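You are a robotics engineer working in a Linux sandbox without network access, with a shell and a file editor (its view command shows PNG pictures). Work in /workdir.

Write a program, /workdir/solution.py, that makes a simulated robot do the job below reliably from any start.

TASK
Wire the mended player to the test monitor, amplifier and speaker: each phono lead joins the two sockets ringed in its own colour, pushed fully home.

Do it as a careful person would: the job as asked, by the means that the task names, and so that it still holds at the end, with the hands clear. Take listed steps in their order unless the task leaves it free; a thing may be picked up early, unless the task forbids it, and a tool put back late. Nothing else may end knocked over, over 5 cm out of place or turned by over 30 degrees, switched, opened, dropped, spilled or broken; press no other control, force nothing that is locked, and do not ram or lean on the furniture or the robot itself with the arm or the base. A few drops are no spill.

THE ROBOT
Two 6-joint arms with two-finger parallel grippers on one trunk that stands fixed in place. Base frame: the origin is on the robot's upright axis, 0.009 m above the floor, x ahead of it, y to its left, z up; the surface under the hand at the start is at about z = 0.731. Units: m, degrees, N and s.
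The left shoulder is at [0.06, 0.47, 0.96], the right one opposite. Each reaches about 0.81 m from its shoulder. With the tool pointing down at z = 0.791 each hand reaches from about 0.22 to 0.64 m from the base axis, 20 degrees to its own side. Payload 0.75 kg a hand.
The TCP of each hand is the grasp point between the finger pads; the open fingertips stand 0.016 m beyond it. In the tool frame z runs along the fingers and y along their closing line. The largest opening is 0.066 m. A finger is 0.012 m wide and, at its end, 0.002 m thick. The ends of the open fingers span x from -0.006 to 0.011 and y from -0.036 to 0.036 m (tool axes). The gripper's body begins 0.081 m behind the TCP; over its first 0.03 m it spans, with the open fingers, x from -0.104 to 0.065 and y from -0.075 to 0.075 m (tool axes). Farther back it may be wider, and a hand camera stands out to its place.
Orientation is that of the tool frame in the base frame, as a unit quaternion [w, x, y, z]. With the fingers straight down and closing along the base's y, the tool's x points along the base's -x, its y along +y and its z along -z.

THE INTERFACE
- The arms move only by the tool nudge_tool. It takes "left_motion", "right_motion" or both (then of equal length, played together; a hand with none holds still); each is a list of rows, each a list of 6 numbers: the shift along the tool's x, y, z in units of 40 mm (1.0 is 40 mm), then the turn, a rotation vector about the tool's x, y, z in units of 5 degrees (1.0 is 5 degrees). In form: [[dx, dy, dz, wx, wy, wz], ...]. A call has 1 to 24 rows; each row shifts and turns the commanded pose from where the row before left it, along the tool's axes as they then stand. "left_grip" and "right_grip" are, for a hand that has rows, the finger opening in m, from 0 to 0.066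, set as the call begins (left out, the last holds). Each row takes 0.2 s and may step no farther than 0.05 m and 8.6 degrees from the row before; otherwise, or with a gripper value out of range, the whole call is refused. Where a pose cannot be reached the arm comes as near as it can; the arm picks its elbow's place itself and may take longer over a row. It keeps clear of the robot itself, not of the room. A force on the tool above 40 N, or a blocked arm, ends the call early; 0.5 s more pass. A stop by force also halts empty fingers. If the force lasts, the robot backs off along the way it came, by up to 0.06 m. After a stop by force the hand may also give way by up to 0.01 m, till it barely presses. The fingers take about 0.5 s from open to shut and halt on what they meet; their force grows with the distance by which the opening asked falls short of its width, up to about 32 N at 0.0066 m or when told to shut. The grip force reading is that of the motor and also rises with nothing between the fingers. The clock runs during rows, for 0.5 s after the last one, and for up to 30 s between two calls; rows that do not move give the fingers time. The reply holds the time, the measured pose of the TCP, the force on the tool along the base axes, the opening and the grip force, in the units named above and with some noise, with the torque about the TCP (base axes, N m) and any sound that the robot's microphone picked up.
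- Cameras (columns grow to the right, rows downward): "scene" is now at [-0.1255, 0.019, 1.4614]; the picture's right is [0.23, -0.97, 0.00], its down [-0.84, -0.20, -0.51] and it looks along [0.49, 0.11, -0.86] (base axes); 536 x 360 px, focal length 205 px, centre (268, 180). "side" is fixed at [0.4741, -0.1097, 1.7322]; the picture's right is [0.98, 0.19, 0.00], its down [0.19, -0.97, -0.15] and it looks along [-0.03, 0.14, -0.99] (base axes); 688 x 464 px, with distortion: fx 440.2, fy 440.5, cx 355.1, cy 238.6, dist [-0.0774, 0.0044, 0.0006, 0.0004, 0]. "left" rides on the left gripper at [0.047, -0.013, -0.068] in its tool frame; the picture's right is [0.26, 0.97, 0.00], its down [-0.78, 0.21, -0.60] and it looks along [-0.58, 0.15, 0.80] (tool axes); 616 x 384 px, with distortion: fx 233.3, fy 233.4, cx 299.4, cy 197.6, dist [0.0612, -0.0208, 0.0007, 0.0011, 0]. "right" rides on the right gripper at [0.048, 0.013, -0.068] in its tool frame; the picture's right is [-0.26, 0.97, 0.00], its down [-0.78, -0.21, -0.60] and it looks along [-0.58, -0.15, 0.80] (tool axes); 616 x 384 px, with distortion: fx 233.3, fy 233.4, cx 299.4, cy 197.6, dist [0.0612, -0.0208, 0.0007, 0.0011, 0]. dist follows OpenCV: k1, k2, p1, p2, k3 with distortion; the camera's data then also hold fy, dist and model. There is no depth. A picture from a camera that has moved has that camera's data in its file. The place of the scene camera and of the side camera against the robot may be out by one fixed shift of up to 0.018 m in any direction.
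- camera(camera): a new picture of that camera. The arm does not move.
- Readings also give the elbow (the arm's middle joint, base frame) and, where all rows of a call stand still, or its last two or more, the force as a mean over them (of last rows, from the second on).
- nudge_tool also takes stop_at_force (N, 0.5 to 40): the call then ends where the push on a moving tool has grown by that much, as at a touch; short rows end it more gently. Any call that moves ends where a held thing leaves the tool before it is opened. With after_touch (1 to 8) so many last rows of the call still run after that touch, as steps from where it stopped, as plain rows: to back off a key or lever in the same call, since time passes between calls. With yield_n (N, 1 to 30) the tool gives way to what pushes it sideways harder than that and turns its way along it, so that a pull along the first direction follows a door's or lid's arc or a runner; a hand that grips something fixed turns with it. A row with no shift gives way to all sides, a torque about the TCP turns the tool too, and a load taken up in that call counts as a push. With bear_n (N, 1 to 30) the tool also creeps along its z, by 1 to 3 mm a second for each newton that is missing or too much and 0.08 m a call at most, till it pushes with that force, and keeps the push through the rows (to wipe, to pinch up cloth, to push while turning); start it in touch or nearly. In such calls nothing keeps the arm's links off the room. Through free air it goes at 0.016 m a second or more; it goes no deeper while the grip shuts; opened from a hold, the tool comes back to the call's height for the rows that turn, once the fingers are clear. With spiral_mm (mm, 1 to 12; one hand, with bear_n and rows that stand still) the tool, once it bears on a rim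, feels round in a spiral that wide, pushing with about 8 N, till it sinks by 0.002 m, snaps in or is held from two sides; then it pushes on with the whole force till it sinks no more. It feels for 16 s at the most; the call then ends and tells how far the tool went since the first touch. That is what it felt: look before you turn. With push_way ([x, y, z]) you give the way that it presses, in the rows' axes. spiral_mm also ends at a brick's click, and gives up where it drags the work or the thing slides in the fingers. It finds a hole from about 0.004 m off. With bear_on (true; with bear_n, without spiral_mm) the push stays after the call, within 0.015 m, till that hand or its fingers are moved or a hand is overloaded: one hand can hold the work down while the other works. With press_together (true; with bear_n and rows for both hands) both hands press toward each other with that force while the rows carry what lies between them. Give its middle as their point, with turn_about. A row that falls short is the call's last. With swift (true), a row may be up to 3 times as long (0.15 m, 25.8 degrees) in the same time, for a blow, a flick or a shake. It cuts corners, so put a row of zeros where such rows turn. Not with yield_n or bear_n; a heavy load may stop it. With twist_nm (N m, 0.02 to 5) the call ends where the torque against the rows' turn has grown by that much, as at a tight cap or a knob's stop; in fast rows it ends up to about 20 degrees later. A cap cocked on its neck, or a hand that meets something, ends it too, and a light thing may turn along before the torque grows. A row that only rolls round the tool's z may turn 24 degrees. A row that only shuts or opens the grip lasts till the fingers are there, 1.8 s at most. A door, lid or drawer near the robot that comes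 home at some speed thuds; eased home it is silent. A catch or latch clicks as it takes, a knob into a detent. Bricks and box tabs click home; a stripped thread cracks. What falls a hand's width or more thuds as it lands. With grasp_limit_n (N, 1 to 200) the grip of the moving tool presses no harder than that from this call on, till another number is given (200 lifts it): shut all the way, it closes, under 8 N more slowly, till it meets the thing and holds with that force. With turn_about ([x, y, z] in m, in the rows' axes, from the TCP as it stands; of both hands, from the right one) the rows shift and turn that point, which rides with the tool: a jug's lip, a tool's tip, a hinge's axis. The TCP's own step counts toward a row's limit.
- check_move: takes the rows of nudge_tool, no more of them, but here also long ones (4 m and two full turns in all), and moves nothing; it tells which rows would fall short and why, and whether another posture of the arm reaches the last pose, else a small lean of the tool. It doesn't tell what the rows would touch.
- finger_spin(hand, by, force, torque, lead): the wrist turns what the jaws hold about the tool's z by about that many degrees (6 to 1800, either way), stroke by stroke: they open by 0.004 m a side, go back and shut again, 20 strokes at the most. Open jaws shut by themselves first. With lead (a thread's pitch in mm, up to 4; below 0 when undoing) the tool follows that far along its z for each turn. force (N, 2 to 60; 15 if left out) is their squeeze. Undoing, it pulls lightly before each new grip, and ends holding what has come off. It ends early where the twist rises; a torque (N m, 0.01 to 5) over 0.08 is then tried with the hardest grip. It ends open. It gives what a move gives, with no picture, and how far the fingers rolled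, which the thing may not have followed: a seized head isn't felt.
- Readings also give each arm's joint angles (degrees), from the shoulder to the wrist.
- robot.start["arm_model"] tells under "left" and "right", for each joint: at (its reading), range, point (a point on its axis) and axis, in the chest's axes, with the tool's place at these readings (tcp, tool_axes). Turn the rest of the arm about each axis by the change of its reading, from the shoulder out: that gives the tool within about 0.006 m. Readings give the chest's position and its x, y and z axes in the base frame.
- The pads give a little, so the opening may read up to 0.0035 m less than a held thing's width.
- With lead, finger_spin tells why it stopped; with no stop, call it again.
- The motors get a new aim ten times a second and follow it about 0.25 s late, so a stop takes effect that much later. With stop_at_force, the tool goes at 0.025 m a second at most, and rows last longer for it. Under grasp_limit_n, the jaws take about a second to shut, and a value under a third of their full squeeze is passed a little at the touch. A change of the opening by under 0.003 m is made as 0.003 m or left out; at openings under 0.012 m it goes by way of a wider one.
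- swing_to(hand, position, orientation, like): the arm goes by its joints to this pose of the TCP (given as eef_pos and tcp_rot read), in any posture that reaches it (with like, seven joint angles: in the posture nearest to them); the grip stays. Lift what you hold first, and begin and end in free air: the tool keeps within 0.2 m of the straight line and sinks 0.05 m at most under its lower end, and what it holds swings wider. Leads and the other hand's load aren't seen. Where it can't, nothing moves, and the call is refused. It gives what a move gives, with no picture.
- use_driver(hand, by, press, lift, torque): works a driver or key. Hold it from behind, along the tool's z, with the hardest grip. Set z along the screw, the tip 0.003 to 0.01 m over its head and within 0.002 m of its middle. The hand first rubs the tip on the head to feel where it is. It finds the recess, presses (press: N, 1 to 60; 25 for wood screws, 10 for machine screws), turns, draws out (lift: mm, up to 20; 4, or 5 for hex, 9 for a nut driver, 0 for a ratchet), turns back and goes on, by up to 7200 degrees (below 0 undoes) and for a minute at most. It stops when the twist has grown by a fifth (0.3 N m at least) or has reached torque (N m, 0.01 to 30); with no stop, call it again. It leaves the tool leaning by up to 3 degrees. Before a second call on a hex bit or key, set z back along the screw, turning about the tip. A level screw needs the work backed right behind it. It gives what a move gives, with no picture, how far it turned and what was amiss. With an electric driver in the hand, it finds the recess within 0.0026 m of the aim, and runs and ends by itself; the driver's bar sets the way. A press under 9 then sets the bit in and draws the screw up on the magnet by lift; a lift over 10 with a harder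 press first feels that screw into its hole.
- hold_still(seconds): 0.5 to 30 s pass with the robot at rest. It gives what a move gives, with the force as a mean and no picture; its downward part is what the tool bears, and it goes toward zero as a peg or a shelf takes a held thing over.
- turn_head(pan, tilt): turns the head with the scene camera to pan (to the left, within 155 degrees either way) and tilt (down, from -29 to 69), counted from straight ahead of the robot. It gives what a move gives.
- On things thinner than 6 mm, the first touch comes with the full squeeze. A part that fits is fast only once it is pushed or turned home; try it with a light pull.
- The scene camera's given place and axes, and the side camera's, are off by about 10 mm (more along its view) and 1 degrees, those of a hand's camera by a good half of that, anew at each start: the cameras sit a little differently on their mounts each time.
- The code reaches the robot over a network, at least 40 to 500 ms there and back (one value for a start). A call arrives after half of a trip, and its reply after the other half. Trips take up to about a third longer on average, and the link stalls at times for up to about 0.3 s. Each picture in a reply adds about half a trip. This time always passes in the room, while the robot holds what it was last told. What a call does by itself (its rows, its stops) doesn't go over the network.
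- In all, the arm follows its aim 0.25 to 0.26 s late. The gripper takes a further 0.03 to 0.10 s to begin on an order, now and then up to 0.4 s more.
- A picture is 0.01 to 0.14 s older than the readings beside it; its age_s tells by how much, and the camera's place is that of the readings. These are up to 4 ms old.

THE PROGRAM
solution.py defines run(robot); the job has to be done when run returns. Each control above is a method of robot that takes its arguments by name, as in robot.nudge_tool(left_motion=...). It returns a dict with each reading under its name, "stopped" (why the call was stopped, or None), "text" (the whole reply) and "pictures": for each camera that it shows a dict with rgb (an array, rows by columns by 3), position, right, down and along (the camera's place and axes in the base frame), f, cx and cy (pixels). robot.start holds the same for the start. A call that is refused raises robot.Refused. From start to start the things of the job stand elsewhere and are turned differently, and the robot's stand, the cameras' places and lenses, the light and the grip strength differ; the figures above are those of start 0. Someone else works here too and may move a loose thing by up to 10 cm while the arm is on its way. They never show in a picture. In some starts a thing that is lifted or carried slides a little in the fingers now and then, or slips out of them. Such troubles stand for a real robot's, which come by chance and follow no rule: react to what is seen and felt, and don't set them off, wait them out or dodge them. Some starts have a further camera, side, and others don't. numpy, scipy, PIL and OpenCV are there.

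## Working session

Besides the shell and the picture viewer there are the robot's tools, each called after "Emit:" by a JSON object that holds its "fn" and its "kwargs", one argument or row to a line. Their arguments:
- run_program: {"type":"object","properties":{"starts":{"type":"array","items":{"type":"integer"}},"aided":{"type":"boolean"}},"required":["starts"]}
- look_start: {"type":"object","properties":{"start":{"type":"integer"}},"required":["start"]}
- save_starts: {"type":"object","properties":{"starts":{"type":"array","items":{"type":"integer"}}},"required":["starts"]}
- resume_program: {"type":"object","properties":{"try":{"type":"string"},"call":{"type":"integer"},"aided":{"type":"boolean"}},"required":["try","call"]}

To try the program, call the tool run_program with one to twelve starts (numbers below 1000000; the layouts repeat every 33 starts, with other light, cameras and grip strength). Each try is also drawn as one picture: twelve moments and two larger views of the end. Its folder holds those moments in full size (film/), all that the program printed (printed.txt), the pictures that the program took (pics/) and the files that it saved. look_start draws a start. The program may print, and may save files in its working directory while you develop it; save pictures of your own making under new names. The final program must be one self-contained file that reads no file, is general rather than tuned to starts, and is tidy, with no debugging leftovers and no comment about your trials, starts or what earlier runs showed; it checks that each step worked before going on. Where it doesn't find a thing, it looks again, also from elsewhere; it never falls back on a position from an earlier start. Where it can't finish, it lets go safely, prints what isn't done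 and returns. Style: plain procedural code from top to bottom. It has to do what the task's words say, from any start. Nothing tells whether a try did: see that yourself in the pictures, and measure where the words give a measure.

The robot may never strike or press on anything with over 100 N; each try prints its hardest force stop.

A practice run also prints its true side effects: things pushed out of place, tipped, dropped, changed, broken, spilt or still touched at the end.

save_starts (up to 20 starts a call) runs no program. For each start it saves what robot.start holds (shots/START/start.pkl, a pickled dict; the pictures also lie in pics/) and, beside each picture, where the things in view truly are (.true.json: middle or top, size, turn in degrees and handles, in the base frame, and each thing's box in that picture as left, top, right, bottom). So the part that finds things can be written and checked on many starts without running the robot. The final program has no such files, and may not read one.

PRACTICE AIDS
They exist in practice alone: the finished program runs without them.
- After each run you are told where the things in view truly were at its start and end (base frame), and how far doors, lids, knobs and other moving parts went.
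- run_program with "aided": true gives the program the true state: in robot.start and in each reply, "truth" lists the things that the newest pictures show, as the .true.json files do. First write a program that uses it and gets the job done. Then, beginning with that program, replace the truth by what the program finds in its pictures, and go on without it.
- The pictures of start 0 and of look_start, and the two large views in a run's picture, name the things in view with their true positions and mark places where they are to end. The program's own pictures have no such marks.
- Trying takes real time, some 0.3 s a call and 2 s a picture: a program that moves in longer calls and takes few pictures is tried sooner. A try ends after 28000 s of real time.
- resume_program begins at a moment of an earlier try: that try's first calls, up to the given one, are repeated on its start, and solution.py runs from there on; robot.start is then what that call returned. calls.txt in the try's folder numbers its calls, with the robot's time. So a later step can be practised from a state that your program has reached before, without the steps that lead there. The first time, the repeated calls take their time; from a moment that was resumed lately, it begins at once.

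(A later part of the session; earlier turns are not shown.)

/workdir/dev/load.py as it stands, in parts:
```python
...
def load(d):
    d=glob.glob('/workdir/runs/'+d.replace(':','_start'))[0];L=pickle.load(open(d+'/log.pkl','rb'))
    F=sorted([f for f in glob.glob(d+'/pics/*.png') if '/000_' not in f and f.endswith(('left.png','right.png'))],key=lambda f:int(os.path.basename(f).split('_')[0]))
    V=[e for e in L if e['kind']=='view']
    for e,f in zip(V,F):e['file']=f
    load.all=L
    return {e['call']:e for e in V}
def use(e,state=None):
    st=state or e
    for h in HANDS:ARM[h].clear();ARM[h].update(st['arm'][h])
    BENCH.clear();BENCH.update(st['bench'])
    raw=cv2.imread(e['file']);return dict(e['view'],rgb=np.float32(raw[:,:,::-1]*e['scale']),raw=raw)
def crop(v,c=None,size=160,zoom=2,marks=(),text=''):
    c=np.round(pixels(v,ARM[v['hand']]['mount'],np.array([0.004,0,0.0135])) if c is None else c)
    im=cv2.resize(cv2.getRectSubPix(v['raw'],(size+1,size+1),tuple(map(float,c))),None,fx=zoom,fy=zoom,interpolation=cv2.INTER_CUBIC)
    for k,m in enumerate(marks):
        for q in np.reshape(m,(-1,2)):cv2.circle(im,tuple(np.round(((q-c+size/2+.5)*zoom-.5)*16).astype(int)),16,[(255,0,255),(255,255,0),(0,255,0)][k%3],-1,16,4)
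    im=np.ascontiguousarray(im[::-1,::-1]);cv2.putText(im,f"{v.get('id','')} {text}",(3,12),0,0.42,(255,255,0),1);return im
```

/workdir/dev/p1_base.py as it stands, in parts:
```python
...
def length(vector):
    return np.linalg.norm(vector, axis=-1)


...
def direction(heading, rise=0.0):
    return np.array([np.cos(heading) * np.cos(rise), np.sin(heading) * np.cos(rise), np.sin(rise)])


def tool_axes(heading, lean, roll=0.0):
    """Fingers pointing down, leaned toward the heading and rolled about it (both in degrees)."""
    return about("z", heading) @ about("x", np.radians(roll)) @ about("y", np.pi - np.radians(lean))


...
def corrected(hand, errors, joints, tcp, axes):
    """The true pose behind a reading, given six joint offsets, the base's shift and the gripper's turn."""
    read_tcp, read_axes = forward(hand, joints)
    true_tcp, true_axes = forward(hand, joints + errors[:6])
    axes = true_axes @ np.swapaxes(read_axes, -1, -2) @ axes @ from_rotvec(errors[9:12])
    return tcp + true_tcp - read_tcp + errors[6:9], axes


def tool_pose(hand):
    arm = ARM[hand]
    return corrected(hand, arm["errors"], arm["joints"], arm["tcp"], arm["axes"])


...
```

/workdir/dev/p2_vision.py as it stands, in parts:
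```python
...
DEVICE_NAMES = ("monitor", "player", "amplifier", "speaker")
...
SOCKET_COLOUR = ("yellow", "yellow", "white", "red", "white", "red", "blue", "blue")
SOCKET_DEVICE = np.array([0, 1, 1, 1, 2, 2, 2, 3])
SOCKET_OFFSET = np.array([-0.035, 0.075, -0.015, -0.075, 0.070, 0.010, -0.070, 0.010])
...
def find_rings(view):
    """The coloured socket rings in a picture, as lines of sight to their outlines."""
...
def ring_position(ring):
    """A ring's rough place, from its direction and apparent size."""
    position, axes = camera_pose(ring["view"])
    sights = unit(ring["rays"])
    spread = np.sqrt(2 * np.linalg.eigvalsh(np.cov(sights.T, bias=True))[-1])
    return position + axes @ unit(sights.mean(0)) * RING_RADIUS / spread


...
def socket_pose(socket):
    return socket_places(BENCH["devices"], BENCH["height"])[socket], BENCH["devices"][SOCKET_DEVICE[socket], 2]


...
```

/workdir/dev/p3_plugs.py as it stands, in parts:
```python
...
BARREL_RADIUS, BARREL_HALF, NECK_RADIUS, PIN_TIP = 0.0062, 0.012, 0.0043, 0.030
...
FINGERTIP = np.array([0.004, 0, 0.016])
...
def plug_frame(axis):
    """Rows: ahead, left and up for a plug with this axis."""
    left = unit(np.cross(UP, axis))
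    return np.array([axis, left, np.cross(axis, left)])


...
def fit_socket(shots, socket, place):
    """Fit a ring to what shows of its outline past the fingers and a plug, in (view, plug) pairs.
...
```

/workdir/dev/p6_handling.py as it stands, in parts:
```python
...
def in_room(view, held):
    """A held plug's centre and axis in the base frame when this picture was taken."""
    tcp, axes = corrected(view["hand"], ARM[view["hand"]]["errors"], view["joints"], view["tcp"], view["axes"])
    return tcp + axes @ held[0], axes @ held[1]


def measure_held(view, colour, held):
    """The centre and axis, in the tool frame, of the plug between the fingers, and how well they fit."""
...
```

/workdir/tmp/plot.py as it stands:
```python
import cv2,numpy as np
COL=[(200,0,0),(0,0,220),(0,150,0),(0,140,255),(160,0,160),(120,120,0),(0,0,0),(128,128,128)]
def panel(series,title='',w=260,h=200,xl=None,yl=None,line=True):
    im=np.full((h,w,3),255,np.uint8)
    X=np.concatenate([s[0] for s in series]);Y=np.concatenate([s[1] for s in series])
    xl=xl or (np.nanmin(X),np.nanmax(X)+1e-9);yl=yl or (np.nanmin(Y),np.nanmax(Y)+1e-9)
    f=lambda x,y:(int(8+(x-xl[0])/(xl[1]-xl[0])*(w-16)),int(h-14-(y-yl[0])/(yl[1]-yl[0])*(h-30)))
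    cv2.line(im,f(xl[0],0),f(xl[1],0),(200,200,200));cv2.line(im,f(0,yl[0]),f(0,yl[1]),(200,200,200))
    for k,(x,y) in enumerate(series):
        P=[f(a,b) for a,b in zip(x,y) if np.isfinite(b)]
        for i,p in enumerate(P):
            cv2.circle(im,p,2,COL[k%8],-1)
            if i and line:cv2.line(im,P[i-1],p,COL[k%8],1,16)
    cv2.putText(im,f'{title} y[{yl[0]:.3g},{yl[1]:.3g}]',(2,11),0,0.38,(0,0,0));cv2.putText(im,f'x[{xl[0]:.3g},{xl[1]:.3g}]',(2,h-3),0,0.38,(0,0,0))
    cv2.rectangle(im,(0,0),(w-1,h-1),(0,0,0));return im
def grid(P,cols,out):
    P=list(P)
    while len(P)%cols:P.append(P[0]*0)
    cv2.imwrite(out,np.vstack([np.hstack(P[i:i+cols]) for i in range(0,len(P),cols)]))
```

```bash
cd /workdir && cat > tmp/t12.py <<'EOF'
exec(open('/workdir/dev/load.py').read())
L=[]
for d in('010:0','010:1','010:9','010:19'):
    E=load(d);G=[];last=-99
    for e in load.all:
        if e['kind']=='push':
            if e['call']-last>6:G.append([])
            G[-1].append(e);last=e['call']
    for g in G:
        if g[-1]['snapped']:continue
        for i in sorted(i for i in E if i<=g[0]['call'])[-2:]:
            v=use(E[i]);v['raw']=np.uint8(255*(v['raw']/255)**.75);L.append(crop(v,None,110,2,(),d))
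grid(L,8,'tmp/a.png')
EOF
rm tmp/a.png; python3 tmp/t12.py
```

```text
(no output)
```

View /workdir/tmp/a.png

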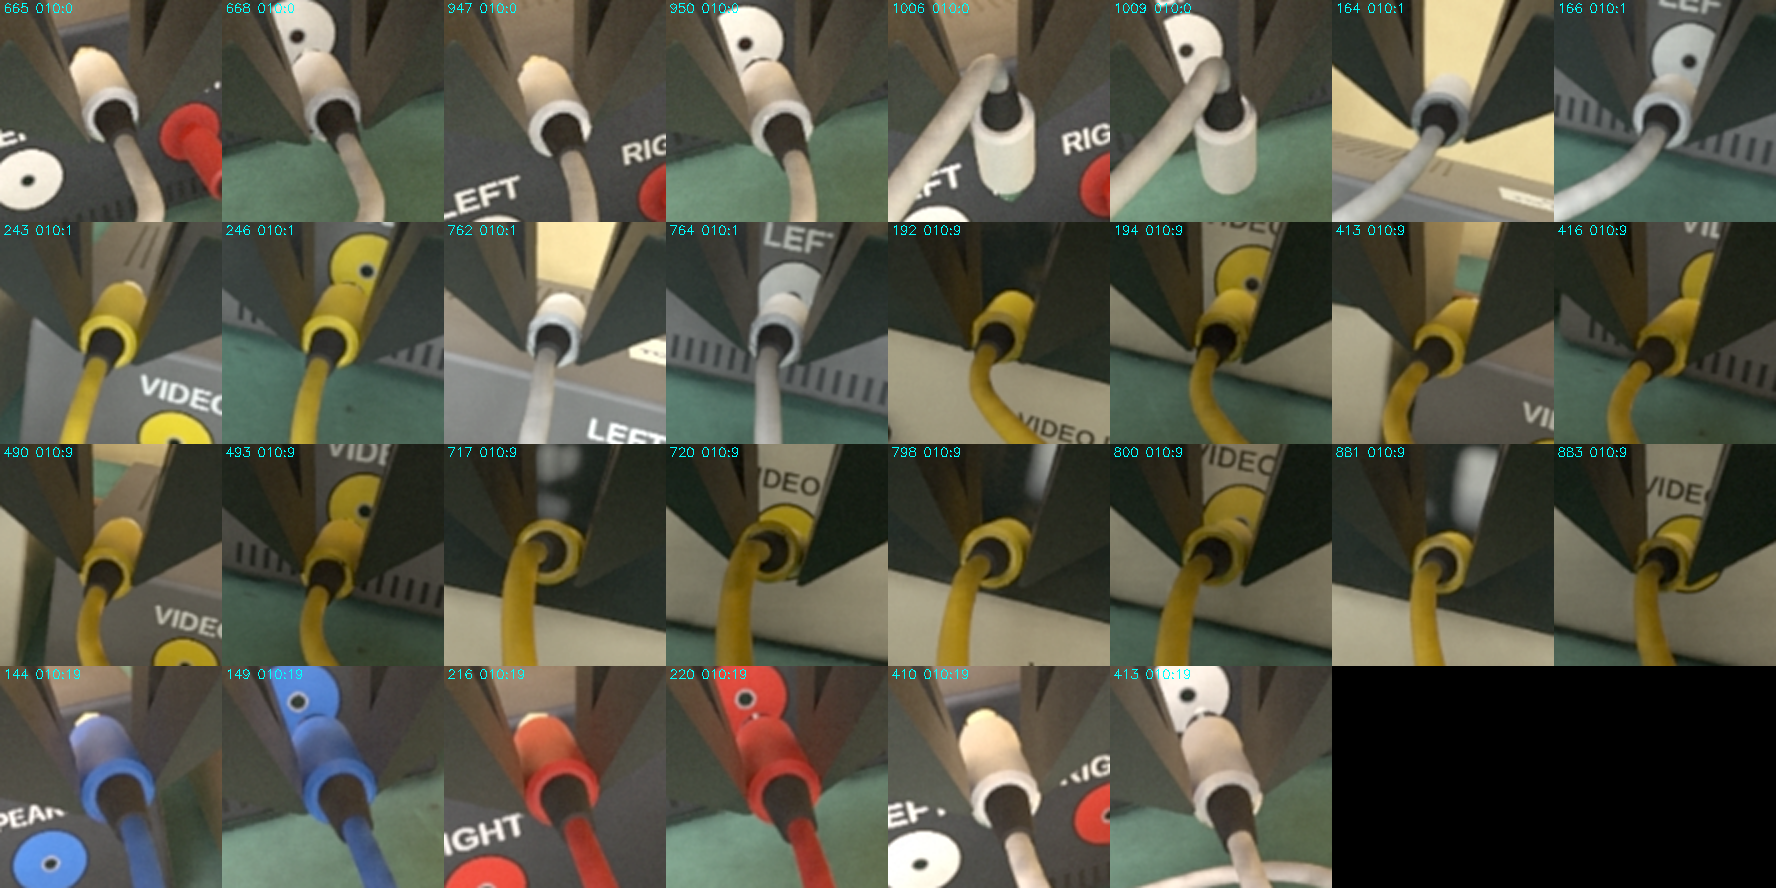

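```bash
cd /workdir && cat > dev/cases.py <<'EOF'
import re
def true_in_socket(e,socket):
    T=e['truth'] or []
    d=[t for t in T if DEVICE_NAMES[SOCKET_DEVICE[socket]] in t['name']]
    if not d:return None
    yaw=np.radians(d[0]['yaw']+90);F=plug_frame(direction(yaw))
    P=[((np.array(t['centre'])-d[0]['centre'])@F.T-[-[.1014,.105,.105,.1045][SOCKET_DEVICE[socket]],SOCKET_OFFSET[socket],0.0355-d[0]['size'][2]/2],t['tilt']) for t in T if t['name']==SOCKET_COLOUR[socket]+' phono plug']
    return min(P,key=lambda p:length(p[0]),default=None)
def cases(runs):
    for d in runs:
        E=load(d);G=[];last=-99;txt=open('/workdir/runs/'+d.replace(':','_start')+'/printed.txt').read()
        J=[(int(a),int(l),int(s)) for a,l,s in re.findall(r'\[(\d+)\] ===== \w+ (-?\d+)/.*\] (\d)\n',txt)]
        for e in load.all:
            if e['kind']=='push':
                if e['call']-last>6:G.append([])
                G[-1].append(e);last=e['call']
        for g in G:
            j=[j for j in J if j[0]<g[0]['call']][-1]
            yield d,j[1],j[2],[E[i] for i in sorted(E) if j[0]<i<=g[0]['call']],g
EOF
cat > tmp/t13.py <<'EOF'
exec(open('/workdir/dev/load.py').read());exec(open('/workdir/dev/cases.py').read());np.set_printoptions(precision=1)
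for d,lean,s,V,g in cases(('010:0','010:1','010:9','010:19')):
    if len(V)!=6:continue
    col=SOCKET_COLOUR[s];T=true_in_socket(V[5],s);A=tool_axes(0,lean)
    held=(FINGERTIP+[.0025,0,.002]@A,A[0]);H=[];shots=[]
    for e in V[3:5]:v=use(e);held=measure_held(v,col,held)[0];H.append(held)
    place=socket_pose(s)[0];rings=[ring_position(r) for r in find_rings(v) if r['colour']==col];place=min(rings,key=lambda r:length(r-place)) if rings and min(length(r-place) for r in rings)<.03 and length(rings[0]-place)>.008 else place
    shots=[(v,in_room(v,held))];place,s1=fit_socket(shots,s,place);v=use(V[5]);shots.append((v,in_room(v,held)));place,s2=fit_socket(shots,s,place)
    F=plug_frame(direction(socket_pose(s)[1]));pitch=np.radians(T[1]-90)*SG if 0 else np.radians(T[1]-90)
    out=''
    for h in H:
        c,a=in_room(v,h);out+=' | %s %4.1f'%((F@(c+.005*a-place)+[.014,0,0]-T[0])*1000,np.degrees(a[2]-pitch))
    t0=tool_pose(v['hand'])[0];k=min(g,key=lambda e:abs(T[0][0]+(corrected(e['hand'],*[e['arm'][e['hand']][n] for n in('errors','joints','tcp','axes')])[0]-t0)@F[0]+.013))
    t1,A1=corrected(k['hand'],*[k['arm'][k['hand']][n] for n in('errors','joints','tcp','axes')]);tip=held[0]+PIN_TIP*held[1]
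    mv=F@(t1+A1@tip-t0-tool_pose(v['hand'])[1]@tip)
    print(d,g[0]['call'],col[0],s,lean,'OK ' if g[-1]['snapped'] else 'no ','tip',((T[0]+[0,0,.025*pitch]+mv)*1000)[1:],T[1],out,s1,s2)
EOF
python3 tmp/t13.py | sed -E 's/ +/ /g'
```

```text
010:0 66 r 5 27 OK tip [-1. 0.7] 89 | [ 1.6 1.2 -1.4] 0.9 | [ 1.5 1.1 -1.4] 1.3 18 18
010:0 137 r 3 43 OK tip [-1. 0.8] 88 | [ 1.6 1.4 -1. ] 1.5 | [ 1.2 1.3 -0.9] 1.8 48 15
010:0 253 w 2 35 OK tip [ 0.6 -0.8] 89 | [-0.1 -1.2 0.9] 0.7 | [-0.2 -1. 0.6] 0.2 48 12
010:0 358 b 7 43 OK tip [2.6 1.4] 87 | [ 7.3 -1.9 -2.9] 0.7 | [ 5.4 -2. -2.6] 2.7 48 12
010:0 474 y 1 35 OK tip [ 0.6 -1.1] 87 | [-1.1 0.2 -0.5] -4.4 | [-0.8 -0. 0.4] 2.9 48 9
010:0 553 y 0 43 OK tip [0.9 0.4] 90 | [-0.2 0.2 -0.6] 0.0 | [-0.1 0.3 -0.2] 2.7 48 11
010:0 601 b 6 35 OK tip [0.2 2.1] 89 | [ 5.5 -0.6 -2.8] 1.8 | [ 5.2 -0.8 -2.9] 2.2 40 19
010:0 672 w 4 35 no tip [-1. -5.1] 89 | [-3.8 -0.3 1.5] 1.2 | [-3.5 -0.4 1.4] 1.8 42 18
010:0 951 w 4 35 no tip [-1.9 -5.4] 89 | [0.1 0.5 0.1] 0.6 | [ 0.3 0.6 -0.1] 2.2 48 19
010:1 57 r 3 35 OK tip [1.1 0.8] 89 | [ 2.6 -0.2 -0.4] 0.9 | [ 2.1 -0.3 -0.3] 0.9 48 13
010:1 169 w 2 43 no tip [ 1.7 -5.4] 85 | [-2.2 -0.1 -3.9] -15.9 | [-0.9 -0.1 2.2] 6.3 48 16
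010:1 247 y 1 35 no tip [ 1.9 -6.2] 88 | [-1.3 -1.3 1.2] 1.9 | [-1.6 -1.3 1.3] 2.0 48 17
010:1 423 b 7 43 OK tip [3.4 0.5] 89 | [ 2.1 -3. -0.7] -1.5 | [-0.5 -2.8 -0.1] 0.8 48 11
010:1 485 y 1 35 OK tip [ 1.4 -0.5] 88 | [-0.1 -0.9 0. ] 1.9 | [-0.4 -1. 0.3] 2.3 48 12
010:1 561 r 5 35 OK tip [-0.2 0.3] 90 | [ 2. -0.5 -0.6] 0.3 | [ 1.4 -0.6 -0.2] 0.9 48 14
010:1 672 b 6 35 OK tip [-0.2 0.7] 91 | [ 3.3 -0.4 -0.4] -0.3 | [ 2.3 -0.6 -0.4] 1.1 48 12
010:1 770 w 2 43 no tip [ 1.4 -3.2] 90 | [-3.5 -1.1 1. ] 0.4 | [-3.3 -1. 0.7] -0.1 48 12
010:1 851 w 4 27 OK tip [1.7 1.3] 87 | [ 0.1 -0.2 1.6] 2.5 | [-0.1 0. 1.5] 4.5 48 16
010:9 117 r 5 35 OK tip [-0.9 -1.3] 90 | [ 3.4 -1. -0.9] 0.2 | [ 2.9 -0.9 -0.9] 0.8 48 15
010:9 196 y 0 43 no tip [-0.6 -0.9] 91 | [-4.6 0.5 0.6] -5.2 | [-4.5 0.8 1.3] -1.0 33 13
010:9 278 w 2 43 OK tip [ 1. -0.3] 89 | [-1.1 -1.1 0.1] 0.9 | [-1.1 -1. 0.1] 0.8 48 11
010:9 420 y 1 35 no tip [ 1.3 -1.9] 90 | [-6.1 -1.6 2. ] 0.1 | [-5.2 -1.7 2.6] 3.9 48 10
010:9 495 y 1 35 no tip [ 1.8 -6.7] 88 | [-5.5 -1.5 2. ] 1.2 | [-5.7 -1.5 2.1] 1.3 48 15
010:9 722 y 0 43 no tip [ 6.3 -9.7] 86 | [ 7.3 -1.3 -0.2] 4.1 | [ 6.7 -1.4 -0.2] 4.9 48 9
010:9 806 y 0 43 no tip [1.6 5. ] 87 | [-0.5 -1.3 -2. ] -6.4 | [-0.1 -2.4 -0. ] 3.2 48 11
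010:9 886 y 0 43 no tip [ 4.9 -8.3] 90 | [-1.1 -2.5 -0.5] 0.5 | [-1.3 -2.1 0.1] 1.7 43 8
010:9 960 b 7 43 OK tip [ 0.8 -0.3] 90 | [ 2.5 -1. -0.4] 0.4 | [ 2.3 -0.8 -0.4] 0.6 33 9
010:9 1068 y 1 43 OK tip [-1.7 -0. ] 90 | [-4.4 -0.5 0.5] -0.1 | [-4.2 -0.7 0.3] 1.4 48 12
010:9 1187 r 3 27 OK tip [-0.4 1.1] 89 | [ 2.7 -0.4 -1.5] 1.1 | [ 2.5 -0.4 -1.5] 0.9 48 17
010:19 151 b 6 35 no tip [-1.9 -5. ] 91 | [ 3.4 -0.5 -0.7] -1.0 | [ 3.3 -0.5 -0.7] 0.9 48 18
010:19 222 r 5 35 no tip [-3.1 -5.7] 89 | [ 1.6 1. -0.3] 0.7 | [ 1.2 0.9 -0.2] 0.9 48 20
010:19 360 b 7 43 OK tip [0.8 0.7] 89 | [ 0.4 -0.8 -0.7] 0.8 | [-0.4 -0.9 -0.5] 1.1 48 18
010:19 416 w 4 35 no tip [ 1.3 -3. ] 89 | [-1.9 -0.1 1.9] 0.5 | [-1.4 -0.1 1.9] 2.7 48 20
010:19 506 y 1 43 OK tip [-0. -0.9] 90 | [0.8 0. 0.4] 0.4 | [ 0.8 -0.1 0.5] 1.1 48 13
010:19 571 y 0 43 OK tip [-2.1 0. ] 89 | [-0.3 1.3 -0.1] 0.4 | [-0.2 1.2 0.1] 1.7 48 15
010:19 745 r 5 43 OK tip [1.1 0.1] 89 | [ 4.4 -0.6 -0.7] 0.4 | [ 2.9 -0.6 -0.6] 1.4 48 15
010:19 890 w 4 43 OK tip [ 1. -0.6] 89 | [-3.9 0.4 0.9] -2.3 | [-3.6 0.5 0.6] 0.4 48 15
010:19 959 r 3 35 OK tip [-0.9 2.2] 89 | [ 2.6 1. -1.9] 0.9 | [ 1.7 0.8 -1.4] 0.8 48 21
```

```bash
cd /workdir && wc -l dev/p*.py dev/debug.py && cat dev/p1_base.py dev/p2_vision.py
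```

```text
  173 dev/p1_base.py
  246 dev/p2_vision.py
  187 dev/p3_plugs.py
  149 dev/p4_moves.py
  136 dev/p5_plan.py
  240 dev/p6_handling.py
  113 dev/p7_task.py
   16 dev/pushes.py
   45 dev/debug.py
 1305 total
"""Plug four phono leads into the sockets ringed in their own colours."""
import collections
import itertools

import cv2
import numpy as np
from scipy.optimize import least_squares
from scipy.spatial.transform import Rotation

HANDS = ("left", "right")
SIDE = {"left": 1, "right": -1}
UP = np.array([0.0, 0.0, 1.0])

# The arms. Joint angles are in radians and counted the same way on both sides.
SHOULDER = {hand: np.array([0.06, 0.47 * SIDE[hand], 0.96]) for hand in HANDS}
UPPER_ARM, FOREARM, WRIST_TO_TCP = 0.30585, 0.300, 0.19974
CRANK = np.arctan2(0.05955, 0.300)
JOINT_MIN = np.radians([-170, -100, 22, -168, -100, -168])
JOINT_MAX = np.radians([170, 67, 160, 168, 120, 168])
STICTION = np.radians([0.30, 0.68, 0.50, 0.10, 0.12, 0.10])
STIFFNESS = np.array([70, 265, 260, 60, 130, 10])

# What is known about each arm: command, last reading and calibration.
ARM = {hand: {} for hand in HANDS}


# ---------------------------------------------------------------- geometry

def about(axis, angle):
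    """Rotation matrix (or a stack of them) about the x, y or z axis."""
    i, j = {"x": (1, 2), "y": (2, 0), "z": (0, 1)}[axis]
    matrix = np.zeros(np.shape(angle) + (3, 3)) + np.eye(3)
    matrix[..., i, i] = matrix[..., j, j] = np.cos(angle)
    matrix[..., j, i] = np.sin(angle)
    matrix[..., i, j] = -np.sin(angle)
    return matrix


def from_rotvec(vector):
    return Rotation.from_rotvec(vector).as_matrix()


def to_rotvec(matrix):
    return Rotation.from_matrix(matrix).as_rotvec()


def length(vector):
    return np.linalg.norm(vector, axis=-1)


def unit(vector):
    return vector / length(vector)[..., None]


def wrap(angle):
    return (angle + np.pi) % (2 * np.pi) - np.pi


def direction(heading, rise=0.0):
    return np.array([np.cos(heading) * np.cos(rise), np.sin(heading) * np.cos(rise), np.sin(rise)])


def tool_axes(heading, lean, roll=0.0):
    """Fingers pointing down, leaned toward the heading and rolled about it (both in degrees)."""
    return about("z", heading) @ about("x", np.radians(roll)) @ about("y", np.pi - np.radians(lean))


# -------------------------------------------------------------- kinematics

def chain(hand, joints):
    """Elbow, wrist, TCP and tool axes for one set of joint angles or a stack of them."""
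    q = np.moveaxis(joints, -1, 0)
    waist = about("z", q[0])
    forearm = waist @ about("y", q[1] + q[2])
    axes = forearm @ about("z", q[3]) @ about("y", q[4]) @ about("z", q[5])
    elbow = SHOULDER[hand] + UPPER_ARM * (waist @ about("y", q[1] + CRANK))[..., 2]
    wrist = elbow + FOREARM * forearm[..., 2]
    return elbow, wrist, wrist + WRIST_TO_TCP * axes[..., 2], axes


def forward(hand, joints):
    return chain(hand, joints)[2:]


def jacobian(hand, joints):
    tcp, axes = forward(hand, joints + 1e-5 * np.eye(7, 6))
    return np.c_[tcp[:6] - tcp[6], to_rotvec(axes[:6] @ axes[6].T)].T / 1e-5


def joint_step(hand, joints, shift, turn):
    """The small joint motion for this shift of the TCP; the turn gives way at a straight wrist."""
    weights = np.array([1, 1, 1, 0.05, 0.05, 0.05])
    weighted = jacobian(hand, joints) * weights[:, None]
    damping = np.diag([1e-6, 1e-6, 1e-6, 4e-5, 1e-6, 1e-6])
    return np.linalg.solve(weighted.T @ weighted + damping, weighted.T @ (np.r_[shift, turn] * weights))


def postures(hand, tcp, axes):
    """The sets of joint angles within the limits that reach this pose."""
    wrist = tcp - WRIST_TO_TCP * axes[:, 2] - SHOULDER[hand]
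    span = length(wrist)
    if not 0.1 < span < UPPER_ARM + FOREARM:
        return []
    at_shoulder = np.arccos((UPPER_ARM ** 2 + span ** 2 - FOREARM ** 2) / (2 * UPPER_ARM * span))
    at_elbow = np.arccos((UPPER_ARM ** 2 + FOREARM ** 2 - span ** 2) / (2 * UPPER_ARM * FOREARM))
    waist = np.arctan2(wrist[1], wrist[0])
    shoulder = np.arccos(wrist[2] / span) - at_shoulder - CRANK
    elbow = np.pi - at_elbow + CRANK
    rest = (about("z", waist) @ about("y", shoulder + elbow)).T @ axes
    roll, twist = np.arctan2(rest[1, 2], rest[0, 2]), np.arctan2(rest[2, 1], -rest[2, 0])
    bend = np.arccos(np.clip(rest[2, 2], -1, 1))
    both = wrap(np.array([[waist, shoulder, elbow, roll, bend, twist],
                          [waist, shoulder, elbow, roll + np.pi, -bend, twist + np.pi]]))
    return [q for q in both if np.all((q > JOINT_MIN) & (q < JOINT_MAX))]


def corrected(hand, errors, joints, tcp, axes):
    """The true pose behind a reading, given six joint offsets, the base's shift and the gripper's turn."""
    read_tcp, read_axes = forward(hand, joints)
    true_tcp, true_axes = forward(hand, joints + errors[:6])
    axes = true_axes @ np.swapaxes(read_axes, -1, -2) @ axes @ from_rotvec(errors[9:12])
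    return tcp + true_tcp - read_tcp + errors[6:9], axes


def tool_pose(hand):
    arm = ARM[hand]
    return corrected(hand, arm["errors"], arm["joints"], arm["tcp"], arm["axes"])


def true_joints(hand):
    return ARM[hand]["joints"] + ARM[hand]["errors"][:6]


# ------------------------------------------------------------------ motion

def take_reading(hand, reply):
    ARM[hand].update(
        tcp=np.array(reply[hand + "_eef_pos"]),
        axes=Rotation.from_quat(np.roll(reply[hand + "_tcp_rot"], -1)).as_matrix(),
        joints=np.radians(np.delete(reply[hand + "_joint angles"], 2)) * np.where([1, 0, 0, 1, 0, 1], -SIDE[hand], 1),
        force=np.array(reply[hand + "_force"]),
        opening=reply[hand + "_gripper_width"])


def restart_command(hand):
    """Take the command to be where the arm stands, as at the start and after a call cut short."""
    arm = ARM[hand]
    arm.update(command=(arm["tcp"], arm["axes"]), aim=arm["joints"], preload=np.zeros(6))


def drive(robot, hand, aims, grip=None, pause=0, lead=8):
    """Run the motors through these angles, leading each joint by its stiction. False if cut short."""
    arm = ARM[hand]
    rows = []
    for aim in aims:
        arm["preload"] = np.clip(arm["preload"] + lead * (aim - arm["aim"]), -STICTION, STICTION)
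        (old_tcp, old_axes), (tcp, axes) = arm["command"], forward(hand, aim + arm["preload"])
        turn = to_rotvec(old_axes.T @ axes)
        parts = 1 + int(max(length(tcp - old_tcp) / 0.045, length(turn) / 0.145))
        for part in range(parts):
            shift = (tcp - old_tcp) @ old_axes @ from_rotvec(turn * part / parts)
            rows.append((np.r_[shift / 0.04, np.degrees(turn) / 5] / parts).tolist())
        arm.update(command=(tcp, axes), aim=aim)
    rows += [[0.0] * 6] * pause
    fingers = {} if grip is None else {hand + "_grip": grip}
    for first in range(0, len(rows), 24):
        reply = robot.nudge_tool(**{hand + "_motion": rows[first:first + 24]}, **fingers)
        take_reading(hand, reply)
        arm["snaps"] += "snap" in reply["text"]
        if reply["stopped"] or "out of reach" in reply["text"]:
            restart_command(hand)
            return False
    return True


# ---------------------------------------------------------------- pictures

# The bench from left to right: each device's place along the row, its width and its height.
DEVICE_NAMES = ("monitor", "player", "amplifier", "speaker")
DEVICE_PLACE = np.array([0.235, 0.0, -0.255, -0.450])
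DEVICE_WIDTH = np.array([0.170, 0.260, 0.220, 0.130])
DEVICE_HEIGHT = np.array([0.193, 0.069, 0.087, 0.203])
COLOURS = ("yellow", "white", "red", "blue")
# The sockets: colour, device and distance to the left of the middle of its front.
SOCKET_COLOUR = ("yellow", "yellow", "white", "red", "white", "red", "blue", "blue")
SOCKET_DEVICE = np.array([0, 1, 1, 1, 2, 2, 2, 3])
SOCKET_OFFSET = np.array([-0.035, 0.075, -0.015, -0.075, 0.070, 0.010, -0.070, 0.010])
SOCKET_HEIGHT, RING_RADIUS = 0.037, 0.0115
BENCH = {}


def take_picture(robot, hand):
    """A hand camera's picture, scaled to the brightness of the mat, with the arm's readings."""
    arm = ARM[hand]
    picture = robot.camera(camera=hand)["pictures"][hand]
    rgb = picture["rgb"].astype(np.float32)
    red, green, blue = cv2.split(rgb)
    mat = (green > 1.15 * red) & (green > 0.95 * blue) & (green > 45)
    axes = picture_axes(picture) @ arm["given_mount"][1].T
    return dict(hand=hand, joints=arm["joints"], opening=arm["opening"], axes=axes,
                tcp=picture["position"] - axes @ arm["given_mount"][0],
                rgb=rgb / np.median(green[mat] if mat.mean() > 0.02 else green),
                lens=np.array([[picture["f"], 0, picture["cx"]],
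                               [0, picture.get("fy", picture["f"]), picture["cy"]], [0, 0, 1.0]]),
                distortion=np.array(picture.get("dist", np.zeros(5)), float))


def picture_axes(picture):
    return from_rotvec(to_rotvec(np.c_[picture["right"], picture["down"], picture["along"]]))


def camera_pose(view):
    arm = ARM[view["hand"]]
    tcp, axes = corrected(view["hand"], arm["errors"], view["joints"], view["tcp"], view["axes"])
    return tcp + axes @ arm["mount"][0], axes @ arm["mount"][1]


def pixels(view, camera, points):
    """Where points appear to a camera whose position and axes are given in the same frame."""
    x, y, z = np.moveaxis((points - camera[0]) @ camera[1], -1, 0)
    x, y = x / np.maximum(z, 1e-3), y / np.maximum(z, 1e-3)
    k1, k2, p1, p2, k3 = view["distortion"]
    r2 = np.minimum(x * x + y * y, 3)
    gain = 1 + r2 * (k1 + r2 * (k2 + r2 * k3)) + np.clip(2 * p1 * y + 2 * p2 * x, -0.1, 0.1)
    return np.stack([x * gain + p2 * r2, y * gain + p1 * r2], -1) @ view["lens"][:2, :2] + view["lens"][:2, 2]


def rays(view, points):
    """Lines of sight through these pixels, in the camera's axes."""
    flat = cv2.undistortPointsIter(points[:, None], view["lens"], view["distortion"], None, None, (3, 20, 1e-6))
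    return np.c_[flat[:, 0], np.ones(len(points))]


def sample(image, points):
    return cv2.remap(image, points.astype(np.float32), None, cv2.INTER_LINEAR, borderMode=cv2.BORDER_REPLICATE)


def strength(rgb, colour):
    """How strongly each pixel shows this colour: about 1 on a well-lit plug or ring, 0 on the mat."""
    red, green, blue = cv2.split(cv2.GaussianBlur(rgb, (0, 0), 0.7))
    if colour == "yellow":
        return np.minimum(red, 1.15 * green) - 1.5 * blue
    if colour == "red":
        return red - 1.6 * np.maximum(green, blue)
    if colour == "blue":
        return 1.5 * (blue - 0.5 * red - 0.7 * green)
    grey = np.minimum(np.minimum(red, green), 1.25 * blue)
    return 0.6 * (grey - 2 * np.maximum(green - red, 0) - 0.7 * np.maximum(red - 1.35 * blue, 0)) - 0.15


def find_edges(image, points, normals, reach):
    """The steepest fall (or change of colour) along each normal: its place and its steepness."""
    steps = np.arange(-reach, reach + 0.01, 0.25)
    fall = -np.diff(sample(image, points[:, None] + normals[:, None] * steps[:, None]), axis=1)
    if fall.ndim == 3:
        fall = length(fall)
    near_peak = abs(np.arange(fall.shape[1]) - fall.argmax(1)[:, None]) < 10
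    weights = np.maximum(fall - 0.4 * fall.max(1)[:, None], 1e-9) * near_peak
    return points + normals * (weights @ (steps[1:] - 0.125) / weights.sum(1))[:, None], 4 * fall.max(1)


# ------------------------------------------- the cameras against the fingers

def finger_outline(opening):
    """Points on the fingertips' outline in the tool frame, and the outline's direction there."""
    edges = (([-0.001, 0, 0.016], [0.369, -0.103, 1], np.linspace(-0.035, -0.002, 14)),
             ([-0.001, 0, 0.016], [1, 0, 0], np.linspace(0.0015, 0.008, 8)),
             ([0.0086, 0.0018, 0.016], [0.21, 0.427, -1], np.linspace(0.002, 0.022, 12)))
    points = np.vstack([corner + np.outer(run, way) for corner, way, run in edges]) + [0, opening / 2, 0]
    ways = np.vstack([np.tile(way, (len(run), 1)) for _, way, run in edges])
    return np.vstack([points, points * [1, -1, 1]]), np.vstack([ways, ways * [-1, 1, -1]])


def fit_mount(hand, views):
    """Find where the camera really sits on the hand from the outline of the black fingers."""
    view, (position, axes) = views[0], ARM[hand]["given_mount"]
    image = cv2.GaussianBlur(np.mean([np.minimum(v["rgb"][..., 1], 1) for v in views], 0), (0, 0), 0.8)
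    points, ways = finger_outline(view["opening"])

    def mount(change):
        return position + change[:3], from_rotvec(change[3:]) @ axes

    normals = unit(pixels(view, (position, axes), points + 1e-4 * ways) - pixels(view, (position, axes), points))
    normals = normals[:, ::-1] * [1, -1]
    shifts = np.array(list(itertools.product(np.arange(-0.015, 0.0151, 0.0015), repeat=3)))
    outlines = pixels(view, (position, axes), points - shifts[:, None])
    contrast = (sample(image, outlines + 4 * normals) - sample(image, outlines - 4 * normals)).mean(1)
    change = np.r_[shifts[np.argmax(contrast - 100 * length(shifts) ** 2)], 0, 0, 0]
    for reach in (6, 4, 3, 3):
        found, _ = find_edges(-image, pixels(view, mount(change), points), normals, reach)
        change = least_squares(
            lambda x: np.r_[((pixels(view, mount(x), points) - found) * normals).sum(1), x[3:] / 0.01],
            change, loss="cauchy", f_scale=reach / 6, x_scale="jac").x
    ARM[hand]["mount"] = mount(change)


# ------------------------------------------------------------- the sockets

def ellipse_points(ellipse):
    """Points round an OpenCV ellipse, their normals and the matrix that maps it to the unit circle."""
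    turn = np.linspace(0, 2 * np.pi, 48, endpoint=False)
    circle = np.c_[np.cos(turn), np.sin(turn)]
    shape = about("z", np.radians(ellipse[2]))[:2, :2] * np.array(ellipse[1]) / 2
    return ellipse[0] + circle @ shape.T, unit(circle @ np.linalg.inv(shape)), np.linalg.inv(shape)


def ring_outline(image, contour):
    """The exact outline of a blob if it is an ellipse with a dark middle."""
    if len(contour) < 20 or cv2.contourArea(contour, True) > -30:
        return None
    ellipse = cv2.fitEllipse(contour)
    short, long = sorted(ellipse[1])
    if not (short > 6 and long < 150 and abs(4 * cv2.contourArea(contour) / (np.pi * short * long) - 1) < 0.05):
        return None
    found, _ = find_edges(image, *ellipse_points(ellipse)[:2], 3)
    ellipse = cv2.fitEllipse(found.astype(np.float32))
    points, _, to_circle = ellipse_points(ellipse)
    spokes = found - ellipse[0]
    scatter = np.std(length(spokes) * (1 - 1 / length(spokes @ to_circle.T)))
    middle, band = sample(image, ellipse[0] + np.multiply.outer([0, 0.6], spokes))
    return points[::4] if scatter < 0.13 + 0.003 * long and middle[0] < 0.9 * np.percentile(band, 30) else None


def find_rings(view):
    """The coloured socket rings in a picture, as lines of sight to their outlines."""
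    rings = []
    for colour in COLOURS:
        image, middles = strength(view["rgb"], colour), []
        for level in (0.9, 0.65, 0.45, 0.3, 0.2, 0.12):
            for contour in cv2.findContours(np.uint8(image > level), cv2.RETR_LIST, cv2.CHAIN_APPROX_NONE)[0]:
                outline = ring_outline(image, contour)
                if outline is not None and all(length(outline.mean(0) - middle) > 5 for middle in middles):
                    middles.append(outline.mean(0))
                    rings.append(dict(colour=colour, view=view, rays=rays(view, outline)))
    return rings


def ring_position(ring):
    """A ring's rough place, from its direction and apparent size."""
    position, axes = camera_pose(ring["view"])
    sights = unit(ring["rays"])
    spread = np.sqrt(2 * np.linalg.eigvalsh(np.cov(sights.T, bias=True))[-1])
    return position + axes @ unit(sights.mean(0)) * RING_RADIUS / spread


def ring_misfit(position, axes, sights, centre, yaw):
    """How far lines of sight pass from the outline of upright rings, in milliradians."""
    normal = np.stack([np.cos(yaw), np.sin(yaw), 0 * yaw], -1)[..., None, :]
    sights = sights @ np.swapaxes(axes, -1, -2)
    toward = (centre - position)[..., None, :]
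    facing = np.maximum((sights * normal).sum(-1, keepdims=True), 0.02)
    depth = (toward * normal).sum(-1, keepdims=True) / facing
    spokes = depth * sights - toward
    slope = (unit(spokes) - normal * (unit(spokes) * sights).sum(-1, keepdims=True) / facing) @ axes[..., :2]
    return 1000 * (length(spokes) - RING_RADIUS) / length(slope * depth)


def socket_places(devices, height):
    x, y, yaw = devices[SOCKET_DEVICE].T
    return np.c_[x - SOCKET_OFFSET * np.sin(yaw), y + SOCKET_OFFSET * np.cos(yaw), np.full(len(x), height)]


def socket_pose(socket):
    return socket_places(BENCH["devices"], BENCH["height"])[socket], BENCH["devices"][SOCKET_DEVICE[socket], 2]


def match_rings(rings, places, tolerance):
    """Pairs of a ring and the socket of its colour that lies within the tolerance."""
    pairs = []
    for ring in rings:
        distances = length(places - ring_position(ring)) + (np.array(SOCKET_COLOUR) != ring["colour"])
        if distances.min() < tolerance:
            pairs.append((ring, distances.argmin()))
    return pairs


def guess_bench(rings):
    """Place a straight row of devices where it explains the most rings."""
    row = np.c_[np.zeros(4), DEVICE_PLACE, np.zeros(4)]
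    guesses = [(row + (ring_position(ring) - place) * [1, 1, 0], ring_position(ring)[2])
               for ring in rings for place, colour in zip(socket_places(row, 0), SOCKET_COLOUR)
               if colour == ring["colour"]]
    BENCH["devices"], BENCH["height"] = max(guesses, key=lambda guess: sum(
        len(match_rings(rings, socket_places(*guess), tolerance)) for tolerance in (0.04, 0.07)))


def calibrate(rings, tolerance):
    """Fit the devices' places and both arms' joint offsets to all the rings seen. Gives the matches."""
    pairs = match_rings(rings, socket_places(BENCH["devices"], BENCH["height"]), tolerance)
    seen = {hand: [np.array(column) for column in zip(*[
        (ring["view"]["joints"], ring["view"]["tcp"], ring["view"]["axes"], ring["rays"], socket)
        for ring, socket in pairs if ring["view"]["hand"] == hand])] for hand in HANDS}
    arm_spread = np.r_[np.radians([1, 1, 1, 2.5, 2.5, 2.5]), 0.002, 0.002, 0.002, 0.01, 0.01, 0.01]
    row_spread = np.array([[0.02, 0.02, 0.15], [1, 1, 1], [0.002, 0.002, 0.005], [0.02, 0.02, 0.15]])

    def misfit(x, exact):
        devices, arms = x[:12].reshape(4, 3), x[13:].reshape(2, -1)
        in_row = (devices - devices[1]) @ about("z", devices[1, 2]) - np.outer(DEVICE_PLACE, [0, 1, 0])
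        parts = [arms / arm_spread, in_row / row_spread]
        for hand, arm in zip(HANDS, arms):
            if seen[hand]:
                joints, tcp, axes, sights, sockets = seen[hand]
                tcp, axes = corrected(hand, arm, joints, tcp, axes)
                position, axes = tcp + axes @ ARM[hand]["mount"][0], axes @ ARM[hand]["mount"][1]
                centres = socket_places(devices, x[12])[sockets]
                if exact:
                    parts.append(ring_misfit(position, axes, sights, centres, devices[SOCKET_DEVICE[sockets], 2]) / 4)
                else:
                    parts.append(200 * (unit((centres - position)[:, None] @ axes)[:, 0] - unit(sights.mean(1))))
        return np.concatenate([part.ravel() for part in parts])

    x = np.concatenate([BENCH["devices"].ravel(), [BENCH["height"]]] + [ARM[hand]["errors"] for hand in HANDS])
    for exact in (False, True):
        x = least_squares(misfit, x, args=(exact,), loss="soft_l1", f_scale=2, x_scale="jac", max_nfev=30).x
    BENCH.update(devices=x[:12].reshape(4, 3), height=x[12], table=x[12] - SOCKET_HEIGHT)
    for hand, arm in zip(HANDS, x[13:].reshape(2, -1)):
        ARM[hand]["errors"] = arm
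    DEBUG("calibrate", len(rings), len(pairs), np.sqrt(np.mean(misfit(x, True)[36:] ** 2)))
    return pairs
```

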